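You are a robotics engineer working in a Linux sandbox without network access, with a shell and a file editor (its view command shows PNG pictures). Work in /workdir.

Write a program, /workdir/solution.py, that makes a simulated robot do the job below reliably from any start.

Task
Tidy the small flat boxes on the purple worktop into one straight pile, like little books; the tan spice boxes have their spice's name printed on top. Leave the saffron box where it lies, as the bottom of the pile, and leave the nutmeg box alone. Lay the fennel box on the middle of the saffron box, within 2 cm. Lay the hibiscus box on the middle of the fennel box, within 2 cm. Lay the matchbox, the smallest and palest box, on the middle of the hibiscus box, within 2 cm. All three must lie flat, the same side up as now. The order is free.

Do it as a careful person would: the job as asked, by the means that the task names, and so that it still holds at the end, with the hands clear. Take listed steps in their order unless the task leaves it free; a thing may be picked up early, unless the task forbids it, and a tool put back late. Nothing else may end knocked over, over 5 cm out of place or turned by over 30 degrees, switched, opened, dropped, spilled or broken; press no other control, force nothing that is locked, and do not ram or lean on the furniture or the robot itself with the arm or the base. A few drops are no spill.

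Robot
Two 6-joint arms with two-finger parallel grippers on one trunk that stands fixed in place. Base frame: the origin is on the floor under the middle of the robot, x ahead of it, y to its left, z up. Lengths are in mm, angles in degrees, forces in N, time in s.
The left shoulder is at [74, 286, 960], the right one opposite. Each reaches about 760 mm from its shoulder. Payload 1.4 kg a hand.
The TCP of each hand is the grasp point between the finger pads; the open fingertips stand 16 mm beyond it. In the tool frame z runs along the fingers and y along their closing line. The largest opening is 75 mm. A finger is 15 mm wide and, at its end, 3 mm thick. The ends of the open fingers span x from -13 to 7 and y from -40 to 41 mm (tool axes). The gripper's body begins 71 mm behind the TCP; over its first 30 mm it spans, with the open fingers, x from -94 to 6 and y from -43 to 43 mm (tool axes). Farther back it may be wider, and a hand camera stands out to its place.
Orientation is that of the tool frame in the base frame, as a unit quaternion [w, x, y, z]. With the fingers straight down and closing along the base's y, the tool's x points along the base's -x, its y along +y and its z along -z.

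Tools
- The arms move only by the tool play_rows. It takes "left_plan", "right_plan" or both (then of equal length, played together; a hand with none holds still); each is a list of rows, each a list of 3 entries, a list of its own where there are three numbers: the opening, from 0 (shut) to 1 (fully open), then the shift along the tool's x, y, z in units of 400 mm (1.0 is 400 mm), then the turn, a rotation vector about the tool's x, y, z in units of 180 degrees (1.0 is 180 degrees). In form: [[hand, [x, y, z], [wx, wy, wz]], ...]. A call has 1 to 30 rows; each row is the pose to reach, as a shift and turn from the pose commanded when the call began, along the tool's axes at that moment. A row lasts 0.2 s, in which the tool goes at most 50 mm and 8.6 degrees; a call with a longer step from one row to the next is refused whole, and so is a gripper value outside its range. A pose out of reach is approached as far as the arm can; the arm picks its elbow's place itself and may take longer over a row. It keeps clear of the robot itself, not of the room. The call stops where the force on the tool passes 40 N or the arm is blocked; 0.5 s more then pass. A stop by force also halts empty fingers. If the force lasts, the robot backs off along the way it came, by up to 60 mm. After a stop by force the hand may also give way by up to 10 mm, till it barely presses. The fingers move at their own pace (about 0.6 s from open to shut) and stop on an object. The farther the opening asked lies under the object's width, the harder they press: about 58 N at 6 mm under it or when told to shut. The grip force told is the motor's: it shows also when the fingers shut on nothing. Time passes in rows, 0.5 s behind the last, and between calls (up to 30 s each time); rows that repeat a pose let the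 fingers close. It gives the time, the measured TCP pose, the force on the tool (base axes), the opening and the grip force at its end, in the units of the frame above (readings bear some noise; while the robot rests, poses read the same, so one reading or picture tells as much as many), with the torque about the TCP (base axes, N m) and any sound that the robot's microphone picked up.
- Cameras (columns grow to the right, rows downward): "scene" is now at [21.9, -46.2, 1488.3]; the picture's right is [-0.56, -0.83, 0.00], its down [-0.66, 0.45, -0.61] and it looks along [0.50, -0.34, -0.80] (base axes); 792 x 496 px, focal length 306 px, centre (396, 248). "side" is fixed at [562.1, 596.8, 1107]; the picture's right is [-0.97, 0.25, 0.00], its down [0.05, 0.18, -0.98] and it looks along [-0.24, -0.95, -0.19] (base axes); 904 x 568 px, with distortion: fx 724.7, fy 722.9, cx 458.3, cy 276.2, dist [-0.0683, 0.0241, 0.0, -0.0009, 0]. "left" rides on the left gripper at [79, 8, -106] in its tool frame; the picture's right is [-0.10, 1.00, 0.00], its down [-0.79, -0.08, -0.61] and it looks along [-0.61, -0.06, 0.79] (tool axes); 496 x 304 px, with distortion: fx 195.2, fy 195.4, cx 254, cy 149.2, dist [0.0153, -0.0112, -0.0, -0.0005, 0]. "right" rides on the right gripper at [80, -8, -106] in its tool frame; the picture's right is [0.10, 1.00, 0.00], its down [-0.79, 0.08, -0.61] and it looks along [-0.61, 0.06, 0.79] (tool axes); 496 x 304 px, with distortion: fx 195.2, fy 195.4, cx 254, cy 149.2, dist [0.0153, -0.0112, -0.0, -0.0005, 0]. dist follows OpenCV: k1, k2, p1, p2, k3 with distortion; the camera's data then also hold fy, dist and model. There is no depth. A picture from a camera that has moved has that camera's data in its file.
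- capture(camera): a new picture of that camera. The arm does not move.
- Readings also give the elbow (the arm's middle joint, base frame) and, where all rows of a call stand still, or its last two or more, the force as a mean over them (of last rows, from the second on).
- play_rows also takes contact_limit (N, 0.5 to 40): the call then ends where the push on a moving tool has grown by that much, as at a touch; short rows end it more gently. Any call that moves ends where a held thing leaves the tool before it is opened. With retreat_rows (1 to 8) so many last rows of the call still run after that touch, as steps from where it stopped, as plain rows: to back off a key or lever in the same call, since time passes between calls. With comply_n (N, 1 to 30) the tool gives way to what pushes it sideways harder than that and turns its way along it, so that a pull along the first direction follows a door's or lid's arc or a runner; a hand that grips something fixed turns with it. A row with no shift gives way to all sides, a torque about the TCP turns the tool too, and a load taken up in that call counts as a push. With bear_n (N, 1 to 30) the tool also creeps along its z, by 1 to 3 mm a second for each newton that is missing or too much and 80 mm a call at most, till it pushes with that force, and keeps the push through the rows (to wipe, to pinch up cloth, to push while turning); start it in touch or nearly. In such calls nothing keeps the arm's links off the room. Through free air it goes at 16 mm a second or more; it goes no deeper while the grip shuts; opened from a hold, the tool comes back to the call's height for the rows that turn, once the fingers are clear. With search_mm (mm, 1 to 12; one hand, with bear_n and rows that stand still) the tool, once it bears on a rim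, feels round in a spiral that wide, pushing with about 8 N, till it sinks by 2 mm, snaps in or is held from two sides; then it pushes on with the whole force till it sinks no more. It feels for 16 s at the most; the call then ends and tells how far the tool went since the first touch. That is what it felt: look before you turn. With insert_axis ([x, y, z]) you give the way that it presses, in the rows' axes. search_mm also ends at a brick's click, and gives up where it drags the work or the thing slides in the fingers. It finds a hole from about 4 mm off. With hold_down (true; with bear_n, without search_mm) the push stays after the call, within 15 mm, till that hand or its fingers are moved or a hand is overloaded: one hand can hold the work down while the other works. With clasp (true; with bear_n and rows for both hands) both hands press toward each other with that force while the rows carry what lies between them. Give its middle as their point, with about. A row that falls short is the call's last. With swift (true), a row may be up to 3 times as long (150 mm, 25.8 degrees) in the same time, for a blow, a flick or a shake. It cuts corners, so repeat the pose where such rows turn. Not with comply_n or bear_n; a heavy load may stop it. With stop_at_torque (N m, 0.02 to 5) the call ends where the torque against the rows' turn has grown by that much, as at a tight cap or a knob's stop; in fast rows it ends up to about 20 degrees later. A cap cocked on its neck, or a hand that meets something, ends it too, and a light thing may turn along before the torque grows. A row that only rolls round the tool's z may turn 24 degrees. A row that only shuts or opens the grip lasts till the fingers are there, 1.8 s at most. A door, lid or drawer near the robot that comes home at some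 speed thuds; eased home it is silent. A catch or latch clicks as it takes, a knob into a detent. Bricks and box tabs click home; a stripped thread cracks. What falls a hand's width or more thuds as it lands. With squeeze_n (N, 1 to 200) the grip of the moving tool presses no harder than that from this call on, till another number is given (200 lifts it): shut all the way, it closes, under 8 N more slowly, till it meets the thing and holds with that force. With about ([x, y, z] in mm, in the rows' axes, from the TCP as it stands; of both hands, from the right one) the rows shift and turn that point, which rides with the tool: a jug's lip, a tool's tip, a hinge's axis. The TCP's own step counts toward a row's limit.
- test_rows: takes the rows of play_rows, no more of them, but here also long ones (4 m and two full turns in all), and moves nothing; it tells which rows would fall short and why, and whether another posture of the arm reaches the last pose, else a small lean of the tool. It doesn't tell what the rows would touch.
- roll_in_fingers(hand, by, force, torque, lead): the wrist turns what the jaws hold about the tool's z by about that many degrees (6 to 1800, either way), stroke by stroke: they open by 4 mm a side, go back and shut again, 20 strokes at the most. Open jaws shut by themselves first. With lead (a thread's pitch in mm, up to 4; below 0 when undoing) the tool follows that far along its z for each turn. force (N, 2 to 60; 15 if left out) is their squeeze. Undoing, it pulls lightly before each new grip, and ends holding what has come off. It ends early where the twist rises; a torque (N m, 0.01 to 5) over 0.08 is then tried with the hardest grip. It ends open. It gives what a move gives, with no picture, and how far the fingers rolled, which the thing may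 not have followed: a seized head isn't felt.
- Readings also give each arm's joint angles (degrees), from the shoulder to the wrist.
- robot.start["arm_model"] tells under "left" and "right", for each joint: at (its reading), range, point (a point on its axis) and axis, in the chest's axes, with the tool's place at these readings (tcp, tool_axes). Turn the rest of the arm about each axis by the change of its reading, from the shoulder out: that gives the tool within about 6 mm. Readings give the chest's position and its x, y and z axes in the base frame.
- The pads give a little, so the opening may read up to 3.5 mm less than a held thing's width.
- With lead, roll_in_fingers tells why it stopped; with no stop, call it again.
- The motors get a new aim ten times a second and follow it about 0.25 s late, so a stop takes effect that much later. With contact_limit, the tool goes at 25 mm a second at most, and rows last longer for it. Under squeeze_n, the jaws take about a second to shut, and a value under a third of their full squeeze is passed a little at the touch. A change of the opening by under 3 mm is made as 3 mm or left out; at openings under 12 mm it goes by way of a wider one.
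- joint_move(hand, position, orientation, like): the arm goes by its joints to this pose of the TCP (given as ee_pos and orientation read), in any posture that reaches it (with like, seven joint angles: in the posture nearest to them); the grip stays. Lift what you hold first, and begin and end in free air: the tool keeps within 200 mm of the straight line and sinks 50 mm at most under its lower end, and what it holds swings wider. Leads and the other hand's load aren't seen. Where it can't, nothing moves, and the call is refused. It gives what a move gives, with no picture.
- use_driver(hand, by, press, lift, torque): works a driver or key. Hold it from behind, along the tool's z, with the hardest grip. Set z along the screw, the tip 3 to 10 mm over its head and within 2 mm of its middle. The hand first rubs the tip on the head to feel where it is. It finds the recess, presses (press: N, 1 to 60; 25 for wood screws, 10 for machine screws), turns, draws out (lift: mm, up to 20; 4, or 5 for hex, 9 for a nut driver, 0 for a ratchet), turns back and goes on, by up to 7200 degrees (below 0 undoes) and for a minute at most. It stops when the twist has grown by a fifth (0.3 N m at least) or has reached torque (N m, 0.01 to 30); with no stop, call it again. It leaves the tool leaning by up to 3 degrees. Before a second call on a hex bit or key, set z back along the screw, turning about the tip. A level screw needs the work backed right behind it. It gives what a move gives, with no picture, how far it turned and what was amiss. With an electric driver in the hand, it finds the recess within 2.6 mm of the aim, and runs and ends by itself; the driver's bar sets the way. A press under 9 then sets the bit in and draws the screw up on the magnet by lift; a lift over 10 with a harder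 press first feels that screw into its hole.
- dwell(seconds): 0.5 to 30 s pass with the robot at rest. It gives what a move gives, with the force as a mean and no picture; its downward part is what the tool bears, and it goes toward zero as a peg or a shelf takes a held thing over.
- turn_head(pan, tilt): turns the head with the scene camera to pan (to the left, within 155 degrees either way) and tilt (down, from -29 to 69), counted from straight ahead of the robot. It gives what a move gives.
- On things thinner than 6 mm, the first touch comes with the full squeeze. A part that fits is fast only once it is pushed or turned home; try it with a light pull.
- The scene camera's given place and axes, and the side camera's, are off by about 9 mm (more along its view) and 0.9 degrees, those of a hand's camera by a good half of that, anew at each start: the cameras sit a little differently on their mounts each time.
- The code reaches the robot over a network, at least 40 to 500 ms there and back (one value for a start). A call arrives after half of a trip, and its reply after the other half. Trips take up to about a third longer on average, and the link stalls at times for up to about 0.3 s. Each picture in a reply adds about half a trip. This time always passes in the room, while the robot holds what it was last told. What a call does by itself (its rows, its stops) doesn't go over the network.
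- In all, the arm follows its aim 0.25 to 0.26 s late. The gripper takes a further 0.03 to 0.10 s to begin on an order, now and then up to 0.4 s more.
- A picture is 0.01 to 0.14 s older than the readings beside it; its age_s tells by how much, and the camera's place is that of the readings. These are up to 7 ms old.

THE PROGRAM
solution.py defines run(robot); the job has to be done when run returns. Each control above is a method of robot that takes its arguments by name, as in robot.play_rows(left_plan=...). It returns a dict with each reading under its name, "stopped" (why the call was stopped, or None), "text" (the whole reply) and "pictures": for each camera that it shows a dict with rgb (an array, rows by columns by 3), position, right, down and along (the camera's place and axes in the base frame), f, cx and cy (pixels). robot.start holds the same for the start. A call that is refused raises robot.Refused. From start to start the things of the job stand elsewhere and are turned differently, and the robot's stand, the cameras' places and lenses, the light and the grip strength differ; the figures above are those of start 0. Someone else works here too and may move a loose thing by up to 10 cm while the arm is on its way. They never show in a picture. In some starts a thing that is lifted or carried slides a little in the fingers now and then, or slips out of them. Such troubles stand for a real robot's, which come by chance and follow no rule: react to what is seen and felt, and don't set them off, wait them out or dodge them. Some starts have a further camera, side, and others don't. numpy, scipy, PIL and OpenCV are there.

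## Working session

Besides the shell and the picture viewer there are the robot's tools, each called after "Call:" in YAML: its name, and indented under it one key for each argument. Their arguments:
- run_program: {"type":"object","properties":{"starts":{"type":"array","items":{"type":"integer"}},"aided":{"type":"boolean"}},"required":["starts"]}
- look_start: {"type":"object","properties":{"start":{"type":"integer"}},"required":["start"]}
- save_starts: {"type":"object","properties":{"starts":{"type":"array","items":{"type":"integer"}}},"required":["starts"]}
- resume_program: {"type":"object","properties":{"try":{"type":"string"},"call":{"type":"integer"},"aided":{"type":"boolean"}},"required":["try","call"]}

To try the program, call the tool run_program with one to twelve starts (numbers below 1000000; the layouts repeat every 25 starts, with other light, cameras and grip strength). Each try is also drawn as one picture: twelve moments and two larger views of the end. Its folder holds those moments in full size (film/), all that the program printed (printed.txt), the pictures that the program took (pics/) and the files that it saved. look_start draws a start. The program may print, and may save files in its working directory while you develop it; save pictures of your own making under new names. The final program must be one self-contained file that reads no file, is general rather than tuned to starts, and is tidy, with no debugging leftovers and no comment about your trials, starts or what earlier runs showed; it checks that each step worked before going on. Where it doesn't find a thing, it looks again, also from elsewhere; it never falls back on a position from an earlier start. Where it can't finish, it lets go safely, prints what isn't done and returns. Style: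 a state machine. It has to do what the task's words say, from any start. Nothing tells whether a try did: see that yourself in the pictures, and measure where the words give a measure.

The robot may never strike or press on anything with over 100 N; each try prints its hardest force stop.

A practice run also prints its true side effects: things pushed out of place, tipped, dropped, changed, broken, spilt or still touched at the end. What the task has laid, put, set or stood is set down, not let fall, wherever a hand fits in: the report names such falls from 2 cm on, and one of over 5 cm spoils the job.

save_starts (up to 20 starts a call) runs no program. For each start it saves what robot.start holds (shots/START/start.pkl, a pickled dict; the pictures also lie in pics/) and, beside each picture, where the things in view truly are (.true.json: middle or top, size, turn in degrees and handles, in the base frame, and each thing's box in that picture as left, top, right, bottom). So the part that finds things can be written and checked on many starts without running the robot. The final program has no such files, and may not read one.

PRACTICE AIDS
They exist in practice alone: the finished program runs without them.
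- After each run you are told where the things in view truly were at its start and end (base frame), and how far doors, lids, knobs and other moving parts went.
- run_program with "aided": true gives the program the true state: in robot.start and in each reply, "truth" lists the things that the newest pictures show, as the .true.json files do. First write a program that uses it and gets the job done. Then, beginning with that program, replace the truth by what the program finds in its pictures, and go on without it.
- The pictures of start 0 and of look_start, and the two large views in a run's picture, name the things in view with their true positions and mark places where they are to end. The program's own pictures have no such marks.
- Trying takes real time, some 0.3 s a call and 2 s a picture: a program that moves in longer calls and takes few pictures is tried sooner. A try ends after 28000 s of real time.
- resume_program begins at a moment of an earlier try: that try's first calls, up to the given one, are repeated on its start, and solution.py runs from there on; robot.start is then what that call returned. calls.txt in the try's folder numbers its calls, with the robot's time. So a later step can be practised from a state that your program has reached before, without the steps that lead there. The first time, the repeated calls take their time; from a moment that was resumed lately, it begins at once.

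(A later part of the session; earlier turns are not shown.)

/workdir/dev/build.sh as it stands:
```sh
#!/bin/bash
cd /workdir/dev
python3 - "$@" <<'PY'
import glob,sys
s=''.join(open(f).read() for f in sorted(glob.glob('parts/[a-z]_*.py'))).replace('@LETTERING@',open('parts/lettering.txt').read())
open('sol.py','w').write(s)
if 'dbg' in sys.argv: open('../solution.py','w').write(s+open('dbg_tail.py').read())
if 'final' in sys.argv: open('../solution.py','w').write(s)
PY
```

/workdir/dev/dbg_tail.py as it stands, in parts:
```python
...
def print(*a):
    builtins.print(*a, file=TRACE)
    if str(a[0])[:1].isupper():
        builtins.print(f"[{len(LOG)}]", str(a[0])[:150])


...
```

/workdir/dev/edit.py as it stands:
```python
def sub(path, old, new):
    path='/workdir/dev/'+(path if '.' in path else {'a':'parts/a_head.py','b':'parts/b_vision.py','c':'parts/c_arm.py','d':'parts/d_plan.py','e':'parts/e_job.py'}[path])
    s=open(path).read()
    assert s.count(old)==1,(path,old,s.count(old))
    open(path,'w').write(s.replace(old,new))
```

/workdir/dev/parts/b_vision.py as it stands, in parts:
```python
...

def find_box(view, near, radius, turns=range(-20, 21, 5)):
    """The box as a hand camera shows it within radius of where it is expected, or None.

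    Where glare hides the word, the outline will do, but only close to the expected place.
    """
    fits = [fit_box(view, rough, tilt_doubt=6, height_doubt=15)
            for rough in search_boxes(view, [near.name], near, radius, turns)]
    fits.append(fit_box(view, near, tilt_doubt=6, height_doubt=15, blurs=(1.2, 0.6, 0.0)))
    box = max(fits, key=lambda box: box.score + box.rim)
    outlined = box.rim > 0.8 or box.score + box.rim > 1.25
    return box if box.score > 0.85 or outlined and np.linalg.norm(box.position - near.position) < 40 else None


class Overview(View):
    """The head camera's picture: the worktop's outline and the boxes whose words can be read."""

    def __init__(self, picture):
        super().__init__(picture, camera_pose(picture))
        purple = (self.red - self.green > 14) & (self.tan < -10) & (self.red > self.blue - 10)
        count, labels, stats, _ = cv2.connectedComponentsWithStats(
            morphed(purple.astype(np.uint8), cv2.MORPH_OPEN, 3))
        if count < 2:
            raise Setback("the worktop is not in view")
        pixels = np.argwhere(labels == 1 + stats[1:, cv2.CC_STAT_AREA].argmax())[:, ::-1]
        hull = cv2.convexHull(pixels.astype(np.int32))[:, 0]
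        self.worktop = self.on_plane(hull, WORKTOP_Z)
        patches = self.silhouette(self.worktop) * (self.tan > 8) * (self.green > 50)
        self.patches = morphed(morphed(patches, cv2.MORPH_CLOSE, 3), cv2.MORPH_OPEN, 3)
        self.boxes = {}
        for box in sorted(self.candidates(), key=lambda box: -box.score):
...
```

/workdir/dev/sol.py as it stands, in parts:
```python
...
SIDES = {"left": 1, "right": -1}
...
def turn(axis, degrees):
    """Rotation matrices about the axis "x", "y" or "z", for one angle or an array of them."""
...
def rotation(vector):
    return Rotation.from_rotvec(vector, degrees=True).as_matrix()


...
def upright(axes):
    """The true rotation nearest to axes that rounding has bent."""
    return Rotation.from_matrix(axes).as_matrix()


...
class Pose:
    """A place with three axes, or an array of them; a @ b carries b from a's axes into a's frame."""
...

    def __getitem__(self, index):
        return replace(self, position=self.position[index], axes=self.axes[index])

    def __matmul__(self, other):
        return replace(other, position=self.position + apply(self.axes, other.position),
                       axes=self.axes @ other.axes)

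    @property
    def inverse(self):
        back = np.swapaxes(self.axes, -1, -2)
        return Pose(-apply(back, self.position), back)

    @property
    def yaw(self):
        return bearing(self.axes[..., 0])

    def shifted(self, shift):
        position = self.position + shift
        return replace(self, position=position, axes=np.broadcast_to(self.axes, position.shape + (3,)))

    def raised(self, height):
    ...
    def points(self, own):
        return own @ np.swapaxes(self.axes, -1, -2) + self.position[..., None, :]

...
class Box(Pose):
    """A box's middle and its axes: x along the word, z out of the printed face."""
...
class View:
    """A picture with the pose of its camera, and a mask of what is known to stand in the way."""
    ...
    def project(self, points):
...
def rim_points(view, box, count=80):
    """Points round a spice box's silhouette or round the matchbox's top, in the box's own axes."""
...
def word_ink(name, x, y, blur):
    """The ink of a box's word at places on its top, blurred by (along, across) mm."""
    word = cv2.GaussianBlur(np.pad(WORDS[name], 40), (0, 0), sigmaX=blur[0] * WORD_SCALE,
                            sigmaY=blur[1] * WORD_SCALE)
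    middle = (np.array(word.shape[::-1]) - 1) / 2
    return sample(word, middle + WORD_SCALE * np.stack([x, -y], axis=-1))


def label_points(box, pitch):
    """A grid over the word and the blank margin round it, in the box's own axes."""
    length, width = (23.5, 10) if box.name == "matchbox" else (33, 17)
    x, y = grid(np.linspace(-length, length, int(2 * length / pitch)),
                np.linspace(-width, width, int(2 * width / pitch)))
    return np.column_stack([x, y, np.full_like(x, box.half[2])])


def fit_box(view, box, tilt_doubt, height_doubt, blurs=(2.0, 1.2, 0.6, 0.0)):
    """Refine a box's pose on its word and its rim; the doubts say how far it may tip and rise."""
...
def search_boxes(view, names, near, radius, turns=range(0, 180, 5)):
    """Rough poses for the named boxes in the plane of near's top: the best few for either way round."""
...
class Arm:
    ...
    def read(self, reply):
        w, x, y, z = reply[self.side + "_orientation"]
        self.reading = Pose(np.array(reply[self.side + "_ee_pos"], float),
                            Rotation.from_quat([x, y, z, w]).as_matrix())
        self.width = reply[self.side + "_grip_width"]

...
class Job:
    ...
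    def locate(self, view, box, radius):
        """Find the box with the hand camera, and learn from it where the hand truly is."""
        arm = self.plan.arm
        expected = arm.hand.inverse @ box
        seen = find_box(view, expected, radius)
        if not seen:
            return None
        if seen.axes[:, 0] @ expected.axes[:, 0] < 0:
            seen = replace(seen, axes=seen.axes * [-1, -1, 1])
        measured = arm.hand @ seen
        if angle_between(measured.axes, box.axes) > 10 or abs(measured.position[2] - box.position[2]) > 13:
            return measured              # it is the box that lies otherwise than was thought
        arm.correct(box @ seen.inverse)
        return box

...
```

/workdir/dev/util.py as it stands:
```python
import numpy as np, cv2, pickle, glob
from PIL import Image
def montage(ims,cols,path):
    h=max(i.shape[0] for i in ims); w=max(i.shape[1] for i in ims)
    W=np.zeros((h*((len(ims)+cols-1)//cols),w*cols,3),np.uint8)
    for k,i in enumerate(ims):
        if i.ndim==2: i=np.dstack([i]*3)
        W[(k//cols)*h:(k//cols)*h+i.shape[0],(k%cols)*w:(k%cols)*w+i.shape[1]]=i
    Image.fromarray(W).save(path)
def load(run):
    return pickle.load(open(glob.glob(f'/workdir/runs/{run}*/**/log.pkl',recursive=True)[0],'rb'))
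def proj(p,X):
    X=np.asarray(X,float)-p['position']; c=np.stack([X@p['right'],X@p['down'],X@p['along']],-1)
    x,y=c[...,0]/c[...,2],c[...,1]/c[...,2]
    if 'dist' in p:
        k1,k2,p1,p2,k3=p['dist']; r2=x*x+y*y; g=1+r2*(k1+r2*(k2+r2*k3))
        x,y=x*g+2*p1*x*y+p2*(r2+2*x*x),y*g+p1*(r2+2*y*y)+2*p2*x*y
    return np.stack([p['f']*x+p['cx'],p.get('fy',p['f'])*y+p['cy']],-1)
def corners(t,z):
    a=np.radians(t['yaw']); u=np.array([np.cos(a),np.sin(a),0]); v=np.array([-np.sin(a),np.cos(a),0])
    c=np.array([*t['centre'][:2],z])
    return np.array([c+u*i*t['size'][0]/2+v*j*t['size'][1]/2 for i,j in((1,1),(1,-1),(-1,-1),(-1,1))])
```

View /tmp/a.png

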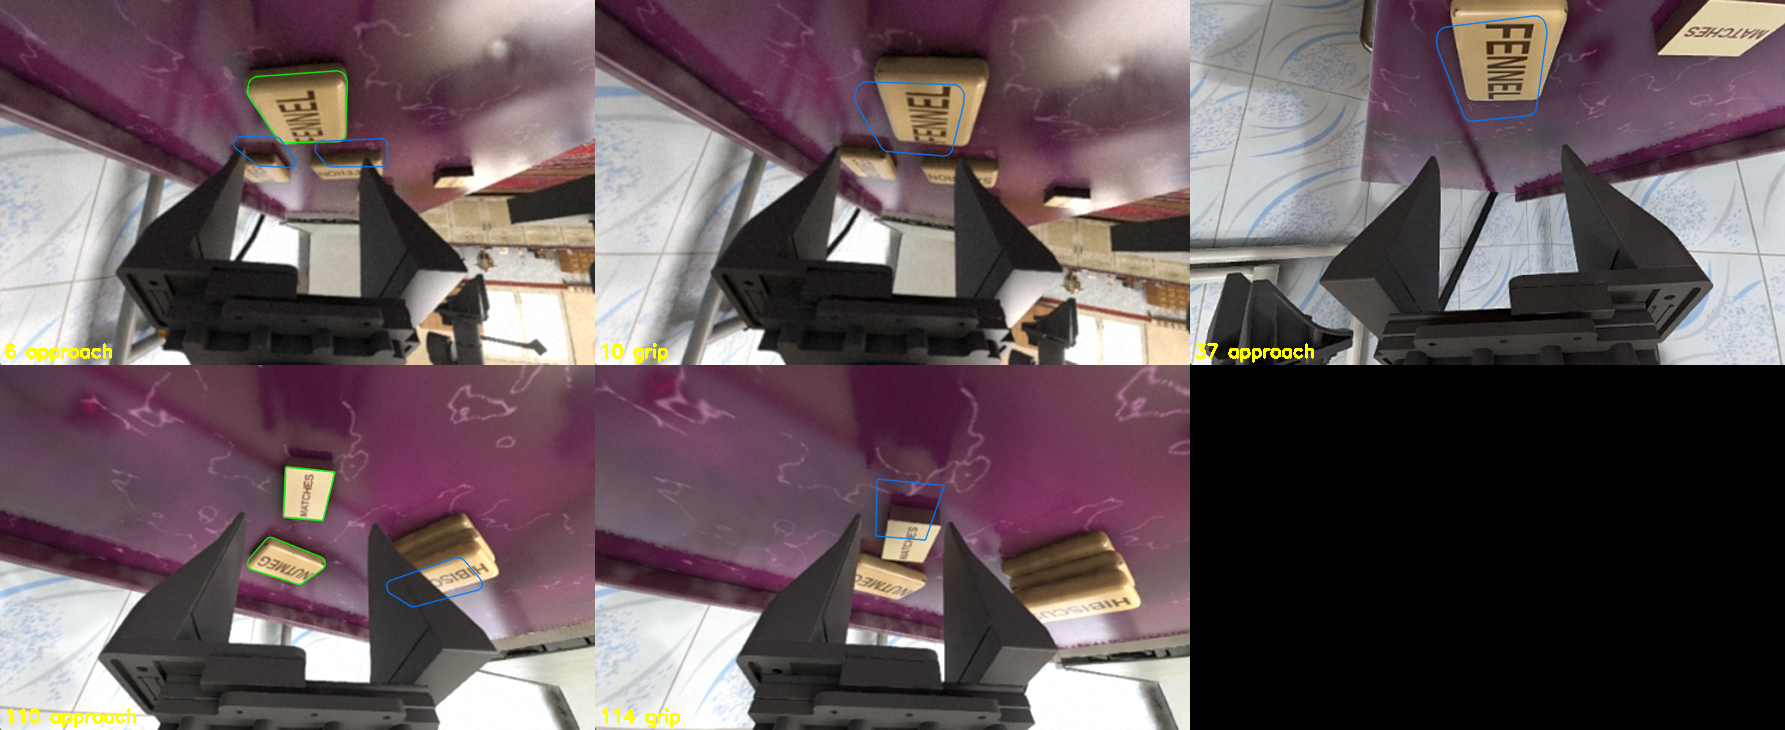

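```bash
cd /workdir/dev; grep -E "TRUTH match|== (approach|grip) " ../runs/009_start14/trace.txt | tail -8; cat > bench_make.py <<'E'
# collect (picture, view, best fit) cases from logged runs, with the reference fit started from the truth
import sys, pickle, os
from util import *
from sol import *
cases=pickle.load(open('cases.pkl','rb')) if os.path.exists('cases.pkl') else {}
for run in sys.argv[1:]:
    st,L,F=load(run)
    truth={t['name']:t for t in st['truth'] if 'size' in t}; R={}
    for k,l in enumerate(L):
        for t in l[2].get('truth',[]) or []:
            if 'size' in t: truth[t['name']]=t
        for s in SIDES:
            if s+'_orientation' in l[2]:
                w,x,y,z=l[2][s+'_orientation']; R[s]=Pose(np.array(l[2][s+'_ee_pos']),Rotation.from_quat([x,y,z,w]).as_matrix())
        if l[0]!='capture' or l[3]['camera']=='scene': continue
        s=l[3]['camera']; first=True
        for pic,state,name,near,rad,res,cam,clear in F:
            if pic!=k or name not in truth: continue
            main=first or state=='aim'; first=False
            if not main or (run,k,name) in cases or state=='search': continue
            p=l[2]['pictures'][s]
            v=View(p,Pose(cam[0],upright(cam[1]))); v.clear=np.unpackbits(clear)[:v.clear.size].reshape(v.clear.shape).astype(np.float32)
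            near=Box(near[0],upright(near[1]),name)
            if res and res[2]>0.86: ref=fit_box(v,Box(res[0],upright(res[1]),name),6,15,(0.6,0,0))
            else:
                t=truth[name]; B=R[s].inverse@Box(np.array(t['centre']),turn('z',t['yaw']),name)
                rng=np.random.default_rng(0); fits=[]
                for c in (B,near):
                    for i in range(12):
                        g=Box(c.position+rng.normal(0,4,3),rotation(rng.normal(0,1.5,3))@c.axes@turn('z',180*(i%2)),name)
                        fits.append(fit_box(v,fit_box(v,g,6,15,(3,2)),6,15))
                ref=max(fits,key=lambda b:b.score+b.rim)
            cases[run,k,name]=dict(p=p,cam=cam,clear=clear,ref=(ref.position,ref.axes,ref.score,ref.rim),near=(near.position,near.axes),rad=rad,state=state,held=rad==25)
            if ref.score<0.86: print(run,k,name,state,'ref %.2f %.2f'%(ref.score,ref.rim),res and round(res[2],2))
        if k>160: break
pickle.dump(cases,open('cases.pkl','wb')); print(len(cases))
E
python3 bench_make.py 008_start0 008_start4 009_start1 009_start4 009_start6 009_start8 009_start10 009_start14
```

```text
== approach t=162.8
      TRUTH matchbox [512.0, -100.0, 832.0] -> [516.0, -97.0, 832.0] yaw -152.0 tilt 0
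      TRUTH matchbox [516.0, -97.0, 832.0] -> [540.0, -79.0, 832.0] yaw -154.0 tilt 0
== grip t=169.6
      TRUTH matchbox [540.0, -79.0, 832.0] -> [560.0, -64.0, 832.0] yaw -155.0 tilt 0
== approach t=187.5
== grip t=194.8
      TRUTH matchbox [560.0, -64.0, 832.0] -> [561.0, -66.0, 832.0] yaw -156.0 tilt 0
008_start0 94 matchbox aim ref 0.78 0.87 0.81
008_start0 96 matchbox set_down ref 0.85 1.00 0.85
008_start4 56 fennel box aim ref 0.00 0.00 None
008_start4 91 fennel box aim ref 0.00 0.00 None
008_start4 121 fennel box aim ref 0.00 0.00 None
008_start4 149 hibiscus box grip ref 0.85 0.60 0.84
008_start4 155 fennel box aim ref 0.00 0.00 None
009_start1 87 matchbox lift ref 0.81 1.00 0.81
009_start1 89 matchbox aim ref 0.84 1.00 0.85
009_start1 118 matchbox set_down ref 0.84 1.00 0.84
009_start1 130 matchbox set_down ref 0.81 1.00 None
009_start4 88 matchbox lift ref 0.72 0.94 0.86
009_start6 61 fennel box aim ref 0.79 0.45 None
009_start6 63 fennel box set_down ref 0.83 0.47 0.83
009_start6 84 hibiscus box grip ref 0.86 0.93 0.86
009_start6 88 hibiscus box grip ref 0.84 0.89 0.84
009_start6 90 hibiscus box grip ref 0.80 0.86 0.8
009_start6 94 hibiscus box lift ref 0.84 0.84 0.85
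009_start6 96 hibiscus box aim ref 0.84 0.47 0.84
009_start6 98 hibiscus box set_down ref 0.62 0.50 None
009_start6 124 matchbox aim ref 0.71 0.64 0.71
009_start8 80 hibiscus box lift ref 0.85 0.85 0.85
009_start8 113 matchbox aim ref 0.78 0.62 0.85
009_start8 115 matchbox set_down ref 0.75 1.00 0.76
009_start14 37 fennel box approach ref 0.50 0.40 None
009_start14 52 fennel box grip ref 0.82 0.82 0.82
009_start14 56 fennel box lift ref 0.86 0.71 0.86
009_start14 60 fennel box set_down ref 0.72 0.56 0.72
009_start14 128 matchbox grip ref 0.84 0.99 0.84
009_start14 130 matchbox grip ref 0.81 1.00 0.81
009_start14 138 matchbox set_down ref 0.80 0.55 0.8
275
```

```bash
cd /workdir/dev; cat > bench.py <<'E'
import sys, pickle, time
from util import *
from sol import *
np.set_printoptions(precision=1,suppress=True,linewidth=200)
cases=pickle.load(open('cases.pkl','rb'))
def view(c):
    v=View(c['p'],Pose(c['cam'][0],upright(c['cam'][1]))); v.clear=np.unpackbits(c['clear'])[:v.clear.size].reshape(v.clear.shape).astype(np.float32)
    return v
def draw(c,boxes,z=3,word=False):
    v=view(c); im=cv2.resize(c['p']['rgb'],None,fx=z,fy=z,interpolation=cv2.INTER_CUBIC)
    for B,col in zip(boxes,((0,255,0),(0,120,255),(255,0,0),(255,255,0))):
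        if B is None: continue
        u=v.project(B.points(rim_points(v,B)))
        cv2.polylines(im,[np.round(((u+.5)*z-.5)*8).astype(np.int32)],True,col,1,cv2.LINE_AA,3)
        if word and col==(0,255,0):
            P=label_points(B,0.4); ink=word_ink(B.name,P[:,0],P[:,1],(.2,.2))
            for q in v.project(B.points(P[abs(ink-.5)<.2])): cv2.circle(im,tuple(np.round((q+.5)*z-.5).astype(int)),0,col,-1)
    m=np.clip(v.project(boxes[0].position[None])[0],[75,55],[496-75,304-55]).astype(int)
    return im[(m[1]-55)*z:(m[1]+55)*z,(m[0]-75)*z:(m[0]+75)*z]
def refbox(key): c=cases[key]; return Box(c['ref'][0],upright(c['ref'][1]),key[2],*c['ref'][2:])
if __name__=='__main__':
    keys=[('009_start14',37,'fennel box'),('009_start6',6,'fennel box'),('009_start6',98,'hibiscus box'),('009_start14',60,'fennel box'),('009_start6',124,'matchbox'),('009_start14',138,'matchbox')]
    montage([draw(cases[k],[refbox(k)],4,True) for k in keys],3,'/tmp/a.png')
E
python3 bench.py; grep -n "corr\|mount" ../runs/009_start14/trace.txt | sed -n 1,8p | cut -c1-160
```

```text
13:      corr [6.6 1.8 1.3] [ 1.9 -0.6  0.5] hand [ 446.7 -287.7  903.8] [-89.1  37.5   1.1] mount [-1.6 -1.1  4.3]
18:      corr [7.9 1.  3.3] [ 1.7 -1.1  0.7] hand [ 441.2 -308.1  900.2] [-89.5   6.    0.7] mount [-1.9 -2.1  4.5]
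25:      corr [8.  1.2 3.3] [ 1.6 -1.2  0.7] hand [ 439.4 -305.6  862.4] [-89.6   4.8  -0.2] mount [-1.9 -2.1  4.5]
28:      corr [7.8 1.4 3.5] [ 1.5 -1.2  0.7] hand [ 439.7 -305.6  844.3] [-89.6   4.9  -0. ] mount [-1.9 -2.1  4.5]
82:      corr [4.9 1.9 0.3] [1.8 0.3 0.8] hand [ 416.9 -162.8  899.6] [-59.2  38.3   0. ] mount [-1.  -1.7  4.1]
90:      corr [4.5 2.2 0.3] [1.7 0.1 0.7] hand [ 421.6 -165.7  861.5] [-59.8  40.5   0.1] mount [-1.  -1.7  4.1]
93:      corr [4.4 2.3 0.2] [1.3 0.2 0.8] hand [ 420.8 -166.4  843.5] [-59.7  40.8  -0.1] mount [-1.  -1.7  4.1]
104:      corr [ 6.4  2.6 -0.6] [0.4 0.4 1.2] hand [519.9  13.  907.3] [-8.4 41.3  1.3] mount [-1.  -1.7  4.1]
```

View /tmp/a.png

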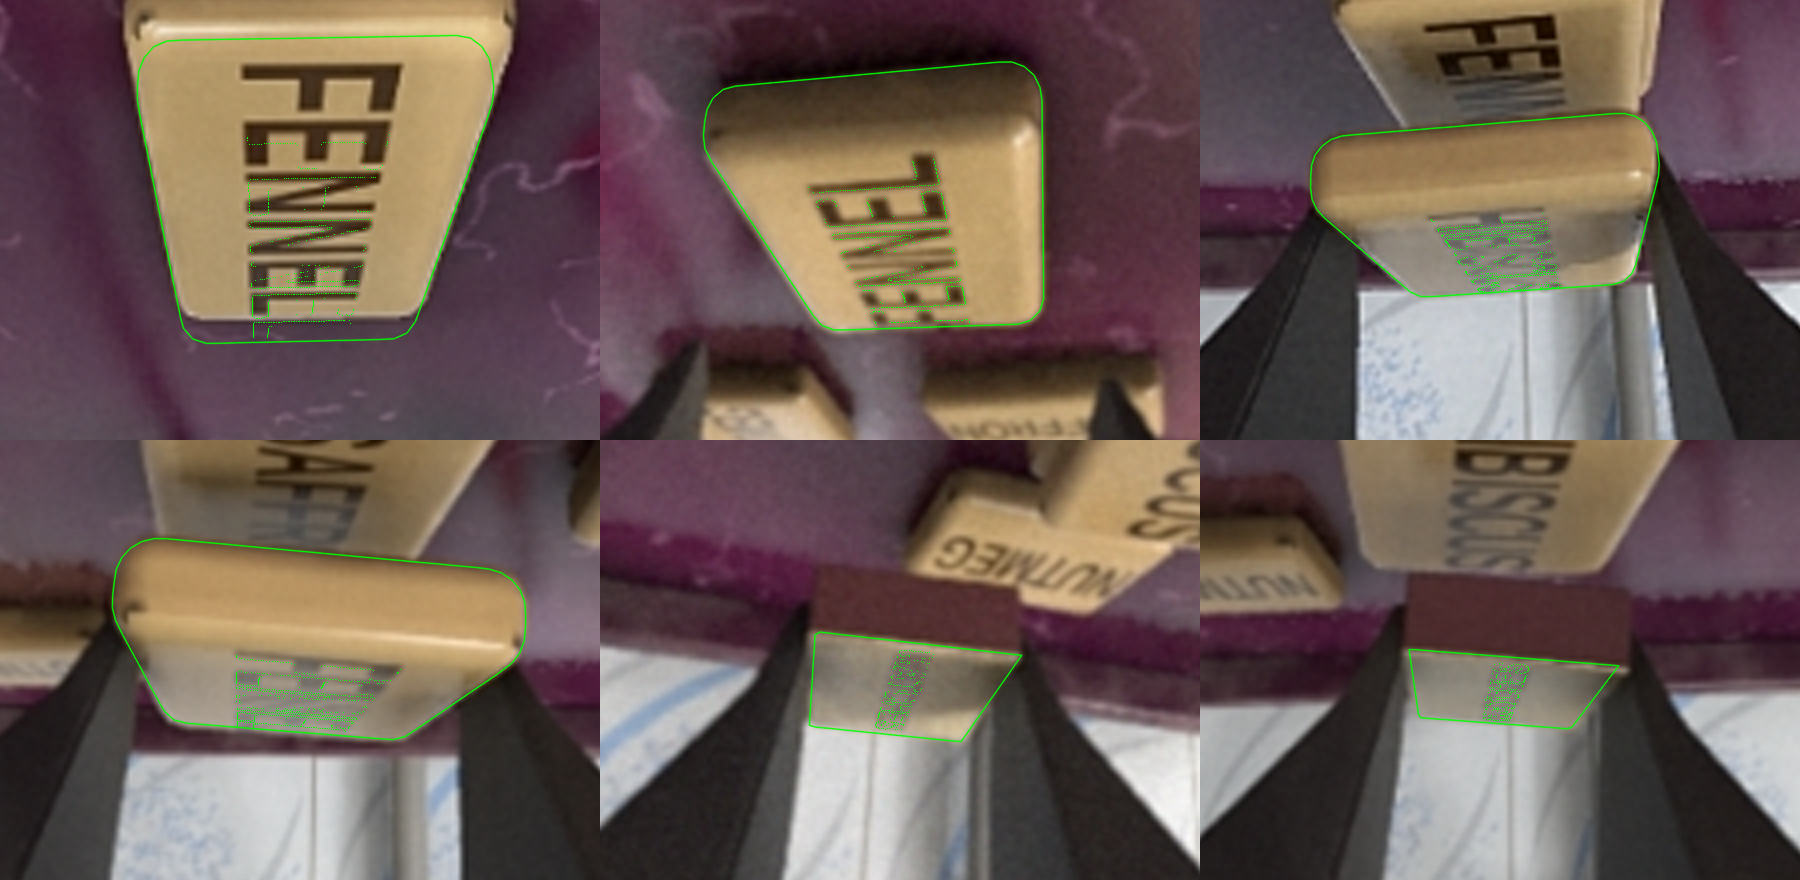

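```bash
cd /workdir/dev; cat > bench_ref.py <<'E'
from bench import *
from multiprocessing import Pool
cv2.setNumThreads(1)
def work(key):
    c=cases[key]; v=view(c); ref=refbox(key)
    if ref.score>0.9 and ref.rim>0.6 or ref.score==0 or c.get('heavy'): return key,c['ref']
    rng=np.random.default_rng(1); best=ref
    for it in range(3):
        base=best
        for i in range(16):
            ray=base.position-v.camera.position
            g=Box(base.position+rng.normal(0,3,3)+ray*rng.normal(0,0.08),rotation(rng.normal(0,1.5,3))@base.axes@turn('z',180*(i%4==0)),key[2])
            f=fit_box(v,g,6,15)
            if f.score+f.rim>best.score+best.rim: best=f
    if best.score+best.rim>ref.score+ref.rim+.05: print(key,'%.2f %.2f -> %.2f %.2f'%(ref.score,ref.rim,best.score,best.rim),(ref.inverse@best).position,'vs near',(Box(*c['near'],key[2]).inverse@best).position,flush=True)
    return key,(best.position,best.axes,best.score,best.rim)
if __name__=='__main__':
    with Pool(2) as p:
        for key,r in p.map(work,list(cases),4): cases[key]['ref']=r; cases[key]['heavy']=True
    pickle.dump(cases,open('cases.pkl','wb'))
E
export OMP_NUM_THREADS=1 OPENBLAS_NUM_THREADS=1; time python3 bench_ref.py; awk 'NR>=70 && NR<=76' ../runs/009_start14/trace.txt | cut -c1-200
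```

```text
('009_start4', 88, 'matchbox') 0.72 0.94 -> 0.86 0.98 [ 0.4 -6.6  7.1] vs near [-0.6  0.4  0.7]
('009_start6', 152, 'matchbox') 0.88 0.54 -> 0.88 0.59 [ 5.1  0.3 -1.6] vs near [ 2.5  1.1 -0.8]
('009_start14', 37, 'fennel box') 0.50 0.40 -> 0.98 1.00 [-12.2  -0.1  -0.2] vs near [-9.1  7.5 -8.4]
== survey t=62.9
     43 t70 l n30 hand [ 250.8  439.5 1001. ] [29.9  0.3  0.1] lag [ 2.1  0.8 -1. ] [ 0.1 -0.3 -0. ] m [  5.  223.1] w 74.9 F [2.0, -0.1, 0.5] 
   fennel box [ 429.2 -180.5  833. ] -59.6 0.9
   matchbox [519.4 -97.5 832. ] -151.7 0.87
   hibiscus box [513.9 166.8 833. ] -89.5 0.83
   nutmeg box [648.7 -39.3 833. ] -89.8 0.79
   saffron box [522.8  71.8 833. ] -9.9 0.78
real	0m57.677s
user	1m52.015s
sys	0m0.553s
```

```bash
cd /workdir/dev; cat > bench_run.py <<'E'
from bench import *
from multiprocessing import Pool
import zlib, sol
cv2.setNumThreads(1)
def work(a):
    key,rep=a
    c=cases[key]; v=view(c); ref=refbox(key)
    rng=np.random.default_rng(zlib.crc32(repr(a).encode()))
    if c['held']: d=np.array([rng.uniform(-14,14),rng.uniform(-3,3),rng.uniform(-8,8)]); r=[rng.normal(0,1.5),rng.normal(0,4),rng.normal(0,4)]; rad=25
    elif c['state']=='grip': d=rng.uniform(-5,5,3); r=rng.normal(0,1.5,3); rad=15
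    else: d=np.array([*rng.uniform(-28,28,2),rng.uniform(-16,16)]); r=[*rng.normal(0,3,2),rng.normal(0,5)]; rad=55
    near=ref@Box(d,rotation(r),key[2])
    t=time.time(); b=sol.find_box(v,near,rad); t=time.time()-t
    if b is None: return key,None,t,d,c['state']
    e=ref.inverse@b
    return key,(np.linalg.norm(e.position),e.tilt,b.score,b.rim),t,d,c['state']
if __name__=='__main__':
    keys=[k for k in cases if cases[k]['ref'][2]>0.5]
    step=int(sys.argv[1]) if len(sys.argv)>1 else 1
    with Pool(2) as p: R=p.map(work,[(k,r) for k in keys[::step] for r in range(1)],4)
    bad=[r for r in R if r[1] is None or r[1][0]>3.5 or r[1][1]>3]
    print(len(R),'none',sum(r[1] is None for r in R),'wrong',sum(r[1] is not None for r in bad),'time %.2f'%np.mean([r[2] for r in R]))
    for key,res,t,d,state in bad[:int(sys.argv[2]) if len(sys.argv)>2 else 20]: print(key,state,d,res and np.round(res,2).tolist(),'ref %.2f %.2f'%cases[key]['ref'][2:])
E
export OMP_NUM_THREADS=1 OPENBLAS_NUM_THREADS=1; time python3 bench_run.py 1 25
```

```text
271 none 33 wrong 12 time 0.10
('008_start0', 13, 'fennel box') grip [-0.7  0.4  4.5] None ref 0.91 0.92
('008_start0', 20, 'fennel box') aim [ 3.1 -0.5 -5.2] None ref 0.88 1.00
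('008_start0', 35, 'fennel box') check [-9.2 18.9  8.7] None ref 0.97 0.50
('008_start0', 54, 'fennel box') aim [  1.9  15.4 -15.6] None ref 0.97 0.58
('008_start0', 56, 'hibiscus box') set_down [-6.7 -2.7  2.1] None ref 0.88 0.88
('008_start0', 67, 'hibiscus box') check [-24.6   2.8  11.4] None ref 0.97 0.53
('008_start0', 94, 'matchbox') aim [-0.6 -1.9 -0.8] [8.64, 0.44, 0.79, 0.84] ref 0.79 0.87
('008_start0', 94, 'hibiscus box') aim [-5.  -0.2 11.7] None ref 0.97 0.46
('008_start4', 59, 'hibiscus box') set_down [ 5.6  2.  -7.7] None ref 0.94 0.96
('008_start4', 153, 'hibiscus box') lift [-9.5  1.5  6.9] None ref 0.94 0.98
('009_start1', 17, 'fennel box') lift [8.2 1.4 5.4] None ref 0.93 1.00
('009_start1', 32, 'fennel box') check [-19.6  -3.4  12.3] None ref 0.99 0.74
('009_start1', 64, 'hibiscus box') check [-17.7 -24.5 -10.1] None ref 0.98 0.69
('009_start1', 87, 'matchbox') lift [12.1 -1.4 -7. ] None ref 0.82 1.00
('009_start1', 91, 'matchbox') set_down [-9.7 -2.6 -7.4] [5.17, 1.31, 0.87, 0.98] ref 0.88 0.98
('009_start4', 56, 'fennel box') aim [14.6  4.  15. ] None ref 0.98 0.56
('009_start4', 88, 'matchbox') lift [12.3  1.  -7.5] [10.06, 1.56, 0.66, 0.73] ref 0.86 0.98
('009_start6', 6, 'fennel box') approach [  1.2 -24.6  13.8] None ref 0.97 0.71
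('009_start6', 61, 'fennel box') aim [-11.1  -0.8  -4.2] None ref 0.80 0.45
('009_start6', 61, 'saffron box') aim [ 12.  -23.5   9. ] None ref 0.96 0.81
('009_start6', 94, 'hibiscus box') lift [ 5.1 -1.6 -4. ] [4.59, 1.72, 0.69, 0.67] ref 0.84 0.84
('009_start6', 96, 'fennel box') aim [-19.3 -22.4   6.7] None ref 0.98 0.61
('009_start6', 98, 'hibiscus box') set_down [1.1 0.3 2.4] None ref 0.62 0.50
('009_start6', 107, 'hibiscus box') check [-16.6   1.7   4.5] None ref 0.91 0.45
('009_start6', 124, 'matchbox') aim [ 5.6  1.4 -5.9] None ref 0.71 0.64
real	0m13.784s
user	0m26.499s
sys	0m0.381s
```

```bash
cd /workdir/dev; export OMP_NUM_THREADS=1 OPENBLAS_NUM_THREADS=1; cat > variants.py <<'E'
import sys, sol, numpy as np
from sol import *
def accept(box,near):
    outlined = box.rim > 0.8 or box.score + box.rim > 1.25
    return box if box.score > 0.85 or outlined and np.linalg.norm(box.position - near.position) < 40 else None
merit=lambda b:b.score+b.rim
def A(view, near, radius, turns=range(-20, 21, 5)):
    st=search_boxes(view, [near.name], near, radius, turns)+[near]
    return accept(max([fit_box(view,r,6,15,(4.5,3,2,1.2,.6,0)) for r in st],key=merit),near)
def B(view, near, radius, turns=range(-20, 21, 5)):
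    st=[near]
    for h in (0,-10,10):
        st+=search_boxes(view, [near.name], near.shifted(near.axes[:,2]*h), radius, turns)
    return accept(max([fit_box(view,r,6,15) for r in st],key=merit),near)
def C(view, near, radius, turns=range(-20, 21, 5)):
    st=search_boxes(view, [near.name], near, radius, turns)+[near]
    box=max([fit_box(view,r,6,15) for r in st],key=merit)
    for _ in range(3):
        ray=box.position-view.camera.position
        st=[box.shifted(box.axes[:,0]*d) for d in (-10,-5,5,10)]+[box.shifted(ray*f) for f in (-.1,.1)]+[replace(box,axes=box.axes*[-1,-1,1])]
        new=max([fit_box(view,r,6,15) for r in st],key=merit)
        if merit(new)<merit(box)+0.02: break
        box=new
    return accept(box,near)
def D(view, near, radius, turns=range(-20, 21, 5)):
    st=[near]
    for h in (0,-10,10):
        st+=search_boxes(view, [near.name], near.shifted(near.axes[:,2]*h), radius, turns)
    return accept(max([fit_box(view,r,6,15,(4.5,3,2,1.2,.6,0)) for r in st],key=merit),near)
E
cat > bench_var.py <<'E'
import sys, sol, variants, runpy
sol.find_box=getattr(variants,sys.argv[1]); sys.argv=sys.argv[1:]
import bench_run
from bench_run import *
keys=[k for k in cases if cases[k]['ref'][2]>0.5]
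with Pool(2) as p: R=p.map(work,[(k,int(sys.argv[2]) if len(sys.argv)>2 else 0) for k in keys],4)
bad=[r for r in R if r[1] is None or r[1][0]>3.5 or r[1][1]>3]
print(sys.argv[0],len(R),'none',sum(r[1] is None for r in R),'wrong',sum(r[1] is not None for r in bad),'time %.2f'%np.mean([r[2] for r in R]))
for key,res,t,d,state in bad[:int(sys.argv[1])]: print(key,state,d,res and np.round(res,2).tolist(),'ref %.2f %.2f'%cases[key]['ref'][2:])
E
for v in A B C D; do python3 bench_var.py $v 0; done
```

```text
A 271 none 20 wrong 14 time 0.15
B 271 none 8 wrong 9 time 0.24
C 271 none 9 wrong 9 time 0.33
D 271 none 6 wrong 12 time 0.38
```

```bash
cd /workdir/dev; export OMP_NUM_THREADS=1 OPENBLAS_NUM_THREADS=1; cat >> variants.py <<'E'
def E(view, near, radius, turns=range(-20, 21, 5)):
    st=[near]
    for h in (0,-10,10):
        st+=search_boxes(view, [near.name], near.shifted(near.axes[:,2]*h), radius, turns)
    box=max([fit_box(view,r,6,15) for r in st],key=merit)
    for _ in range(3):
        ray=box.position-view.camera.position
        st=[box.shifted(box.axes[:,0]*d) for d in (-10,-5,5,10)]+[box.shifted(ray*f) for f in (-.06,.06)]+[replace(box,axes=box.axes*[-1,-1,1])]
        new=max([fit_box(view,replace(r,axes=r.axes),6,15) for r in st],key=merit)
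        if merit(new)<merit(box)+0.02: break
        box=new
    return accept(box,near)
E
python3 bench_var.py E 30; python3 bench_var.py B 30
```

```text
E 271 none 5 wrong 9 time 0.45
('008_start0', 94, 'matchbox') aim [-0.6 -1.9 -0.8] [8.64, 0.44, 0.79, 0.84] ref 0.79 0.87
('009_start1', 87, 'matchbox') lift [12.1 -1.4 -7. ] [5.0, 1.31, 0.81, 1.0] ref 0.82 1.00
('009_start4', 88, 'matchbox') lift [12.3  1.  -7.5] [9.21, 6.08, 0.73, 0.96] ref 0.86 0.98
('009_start6', 61, 'fennel box') aim [-11.1  -0.8  -4.2] None ref 0.80 0.45
('009_start6', 98, 'hibiscus box') set_down [1.1 0.3 2.4] None ref 0.62 0.50
('009_start6', 107, 'hibiscus box') check [-16.6   1.7   4.5] None ref 0.91 0.45
('009_start6', 126, 'matchbox') set_down [ 4.2 -0.5  2. ] [27.86, 12.68, 0.86, 0.7] ref 0.88 1.00
('009_start6', 152, 'matchbox') lift [ 3.   0.3 -7.8] [3.72, 0.47, 0.88, 0.57] ref 0.88 0.59
('009_start6', 154, 'matchbox') set_down [-13.1  -1.1   3. ] [12.11, 1.63, 0.86, 1.0] ref 0.87 1.00
('009_start6', 164, 'matchbox') set_down [12.7 -1.6  0.5] [35.06, 9.64, 0.92, 0.6] ref 0.90 0.76
('009_start8', 115, 'matchbox') set_down [ 8.1 -1.1  2.6] [4.49, 0.94, 0.76, 1.0] ref 0.77 1.00
('009_start14', 56, 'fennel box') lift [-12.3   2.2   6.9] None ref 0.86 0.73
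('009_start14', 58, 'fennel box') aim [-8.3  2.1  6.4] None ref 0.92 0.37
('009_start14', 138, 'matchbox') set_down [-2.6 -0.1  2.7] [5.3, 0.6, 0.8, 0.55] ref 0.80 0.55
B 271 none 8 wrong 9 time 0.28
('008_start0', 94, 'matchbox') aim [-0.6 -1.9 -0.8] [8.64, 0.44, 0.79, 0.84] ref 0.79 0.87
('008_start4', 153, 'hibiscus box') lift [-9.5  1.5  6.9] None ref 0.94 0.98
('009_start1', 87, 'matchbox') lift [12.1 -1.4 -7. ] [5.0, 1.31, 0.81, 1.0] ref 0.82 1.00
('009_start4', 88, 'matchbox') lift [12.3  1.  -7.5] [14.17, 4.48, 0.65, 0.76] ref 0.86 0.98
('009_start6', 61, 'fennel box') aim [-11.1  -0.8  -4.2] None ref 0.80 0.45
('009_start6', 98, 'hibiscus box') set_down [1.1 0.3 2.4] None ref 0.62 0.50
('009_start6', 107, 'hibiscus box') check [-16.6   1.7   4.5] None ref 0.91 0.45
('009_start6', 126, 'matchbox') set_down [ 4.2 -0.5  2. ] [27.86, 12.68, 0.86, 0.7] ref 0.88 1.00
('009_start6', 152, 'matchbox') lift [ 3.   0.3 -7.8] [3.72, 0.47, 0.88, 0.57] ref 0.88 0.59
('009_start6', 154, 'matchbox') set_down [-13.1  -1.1   3. ] [12.11, 1.63, 0.86, 1.0] ref 0.87 1.00
('009_start6', 164, 'matchbox') set_down [12.7 -1.6  0.5] [24.12, 9.73, 0.87, 0.61] ref 0.90 0.76
('009_start8', 50, 'fennel box') lift [-3.3 -2.7  0.4] None ref 0.92 0.97
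('009_start8', 80, 'hibiscus box') lift [2.1 0.8 7.9] None ref 0.85 0.85
('009_start8', 115, 'matchbox') set_down [ 8.1 -1.1  2.6] [4.49, 0.94, 0.76, 1.0] ref 0.77 1.00
('009_start14', 56, 'fennel box') lift [-12.3   2.2   6.9] None ref 0.86 0.73
('009_start14', 58, 'fennel box') aim [-8.3  2.1  6.4] None ref 0.92 0.37
('009_start14', 138, 'matchbox') set_down [-2.6 -0.1  2.7] [5.3, 0.6, 0.8, 0.55] ref 0.80 0.55
```

```bash
cd /workdir/dev; export OMP_NUM_THREADS=1 OPENBLAS_NUM_THREADS=1; python3 - <<'E'
from bench import *
for key,c in cases.items():
    if c['held']:
        m=np.zeros((304,496),bool); m[2:-2,2:-2]=1
        c['clear']=np.packbits(m); v=view(c)
        ref=refbox(key)
        f=max([fit_box(v,b,6,15) for b in (ref,Box(c['near'][0],upright(c['near'][1]),key[2]))],key=lambda b:b.score+b.rim)
        c['ref']=(f.position,f.axes,f.score,f.rim); c['heavy']=False
pickle.dump(cases,open('cases.pkl','wb'))
E
python3 bench_ref.py; python3 bench_var.py E 30; python3 bench_var.py B 30
```

```text
('008_start0', 94, 'matchbox') 0.76 0.72 -> 0.79 0.81 [-10.4  -0.3  -1.1] vs near [-11.3   0.8  -3.6]
('009_start8', 113, 'matchbox') 0.66 0.60 -> 0.82 0.56 [-0.7 -0.1 -0.6] vs near [ 2.2 -0.1 -1.1]
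('009_start14', 136, 'matchbox') 0.69 0.60 -> 0.89 0.57 [ 1.9 -0.2 -0.5] vs near [-6.9 -0.4 -1.8]
E 271 none 4 wrong 1 time 0.53
('008_start0', 94, 'matchbox') aim [-0.6 -1.9 -0.8] [10.17, 0.63, 0.76, 0.75] ref 0.79 0.81
('009_start6', 61, 'fennel box') aim [-11.1  -0.8  -4.2] None ref 0.79 0.44
('009_start6', 98, 'hibiscus box') set_down [1.1 0.3 2.4] None ref 0.63 0.54
('009_start6', 107, 'hibiscus box') check [-16.6   1.7   4.5] None ref 0.91 0.45
('009_start14', 58, 'fennel box') aim [-8.3  2.1  6.4] None ref 0.92 0.40
B 271 none 9 wrong 2 time 0.36
('008_start0', 94, 'matchbox') aim [-0.6 -1.9 -0.8] [10.17, 0.63, 0.76, 0.75] ref 0.79 0.81
('008_start4', 153, 'hibiscus box') lift [-9.5  1.5  6.9] None ref 0.94 0.90
('009_start6', 61, 'fennel box') aim [-11.1  -0.8  -4.2] None ref 0.79 0.44
('009_start6', 98, 'hibiscus box') set_down [1.1 0.3 2.4] None ref 0.63 0.54
('009_start6', 107, 'hibiscus box') check [-16.6   1.7   4.5] None ref 0.91 0.45
('009_start6', 164, 'matchbox') set_down [12.7 -1.6  0.5] [4.96, 5.24, 0.74, 0.65] ref 0.89 0.80
('009_start8', 50, 'fennel box') lift [-3.3 -2.7  0.4] None ref 0.92 0.93
('009_start8', 80, 'hibiscus box') lift [2.1 0.8 7.9] None ref 0.85 0.79
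('009_start8', 113, 'matchbox') aim [-8.7 -0.7  6.7] None ref 0.82 0.56
('009_start14', 56, 'fennel box') lift [-12.3   2.2   6.9] None ref 0.86 0.69
('009_start14', 58, 'fennel box') aim [-8.3  2.1  6.4] None ref 0.92 0.40
```

```bash
cd /workdir/dev; python3 - <<'E'
from bench import *
keys=[('008_start0',94,'matchbox'),('009_start6',61,'fennel box'),('009_start6',107,'hibiscus box'),('009_start14',58,'fennel box'),('009_start8',113,'matchbox'),('009_start14',136,'matchbox')]
montage([draw(cases[k],[refbox(k),Box(*cases[k]['near'],k[2])],4,False) for k in keys],3,'/tmp/a.png')
E
```

```text
(no output)
```

View /tmp/a.png

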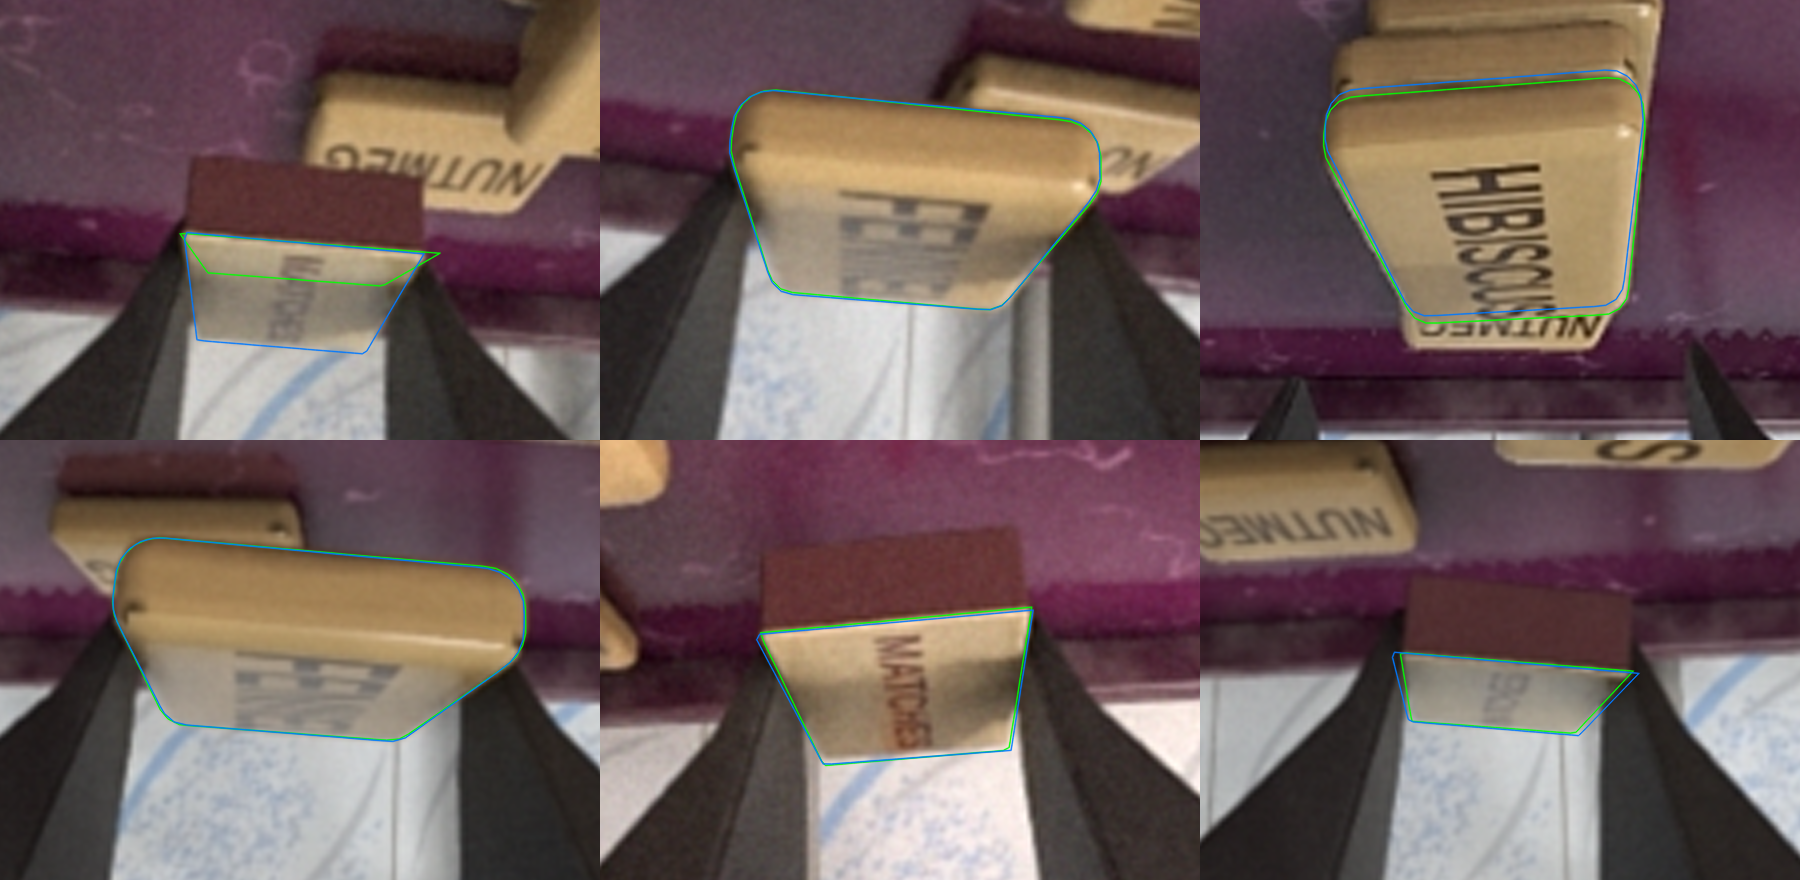

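```bash
cd /workdir/dev; export OMP_NUM_THREADS=1 OPENBLAS_NUM_THREADS=1; python3 - <<'E'
from edit import sub
s=open('parts/b_vision.py').read()
a=s.index('def find_box('); b=s.index('class Overview')
s=s[:a]+'''def find_box(view, near, radius, turns=range(-20, 21, 5)):
    """The box as a hand camera shows it within radius of where it is expected, or None.

    Where glare hides the word, the outline will do, but only close to the expected place.
    """
    def merit(box):
        moved = near.inverse @ box
        return box.score + box.rim - 0.25 * np.linalg.norm(moved.position) / radius - 0.01 * moved.tilt

    def best_fit(guesses):
        return max((fit_box(view, guess, tilt_doubt=6, height_doubt=15) for guess in guesses), key=merit)

    planes = [near.shifted(height * near.axes[:, 2]) for height in (0, -10, 10)]
    box = best_fit([near] + [rough for plane in planes
                             for rough in search_boxes(view, [near.name], plane, radius, turns)])
    for _ in range(3):                   # the fit may have caught one letter off, or wrong way round
        if box.score + box.rim > 1.8:
            break
        shifts = np.vstack([np.outer((-10, -5, 5, 10), box.axes[:, 0]),
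                            np.outer((-0.06, 0.06), box.position - view.camera.position)])
        other = best_fit([box.shifted(shift) for shift in shifts] + [box.reversed])
        if merit(other) < merit(box) + 0.02:
            break
        box = other
    outlined = box.rim > 0.85 or box.score + box.rim > 1.3
    return box if box.score > 0.85 or outlined and np.linalg.norm(box.position - near.position) < 40 else None


'''+s[b:]
open('parts/b_vision.py','w').write(s)
sub('a','''    @property
    def corners(self):''','''    @property
    def reversed(self):
        return replace(self, axes=self.axes * [-1, -1, 1])

    @property
    def corners(self):''')
sub('e','seen = replace(seen, axes=seen.axes * [-1, -1, 1])','seen = seen.reversed')
from bench import *
k=('008_start0',94,'matchbox'); c=cases[k]; c['ref']=(*c['near'],0.7,0.7); pickle.dump(cases,open('cases.pkl','wb'))
E
./build.sh; python3 bench_run.py 1 20
for w in 0.15 0.3; do sed -i "s/find_edges(view.pale if box.name == \"matchbox\" else view.tan,/find_edges(view.pale if box.name == \"matchbox\" else view.tan + $w * view.green,/" sol.py; python3 bench_run.py 1 20; ./build.sh; done
```

```text
271 none 4 wrong 0 time 0.51
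('009_start6', 61, 'fennel box') aim [-11.1  -0.8  -4.2] None ref 0.79 0.44
('009_start6', 98, 'hibiscus box') set_down [1.1 0.3 2.4] None ref 0.63 0.54
('009_start6', 107, 'hibiscus box') check [-16.6   1.7   4.5] None ref 0.91 0.45
('009_start14', 60, 'fennel box') set_down [ 7.9 -1.5  0.5] None ref 0.72 0.59
271 none 0 wrong 0 time 0.44
271 none 1 wrong 0 time 0.42
('009_start8', 50, 'fennel box') lift [-3.3 -2.7  0.4] None ref 0.92 0.93
```

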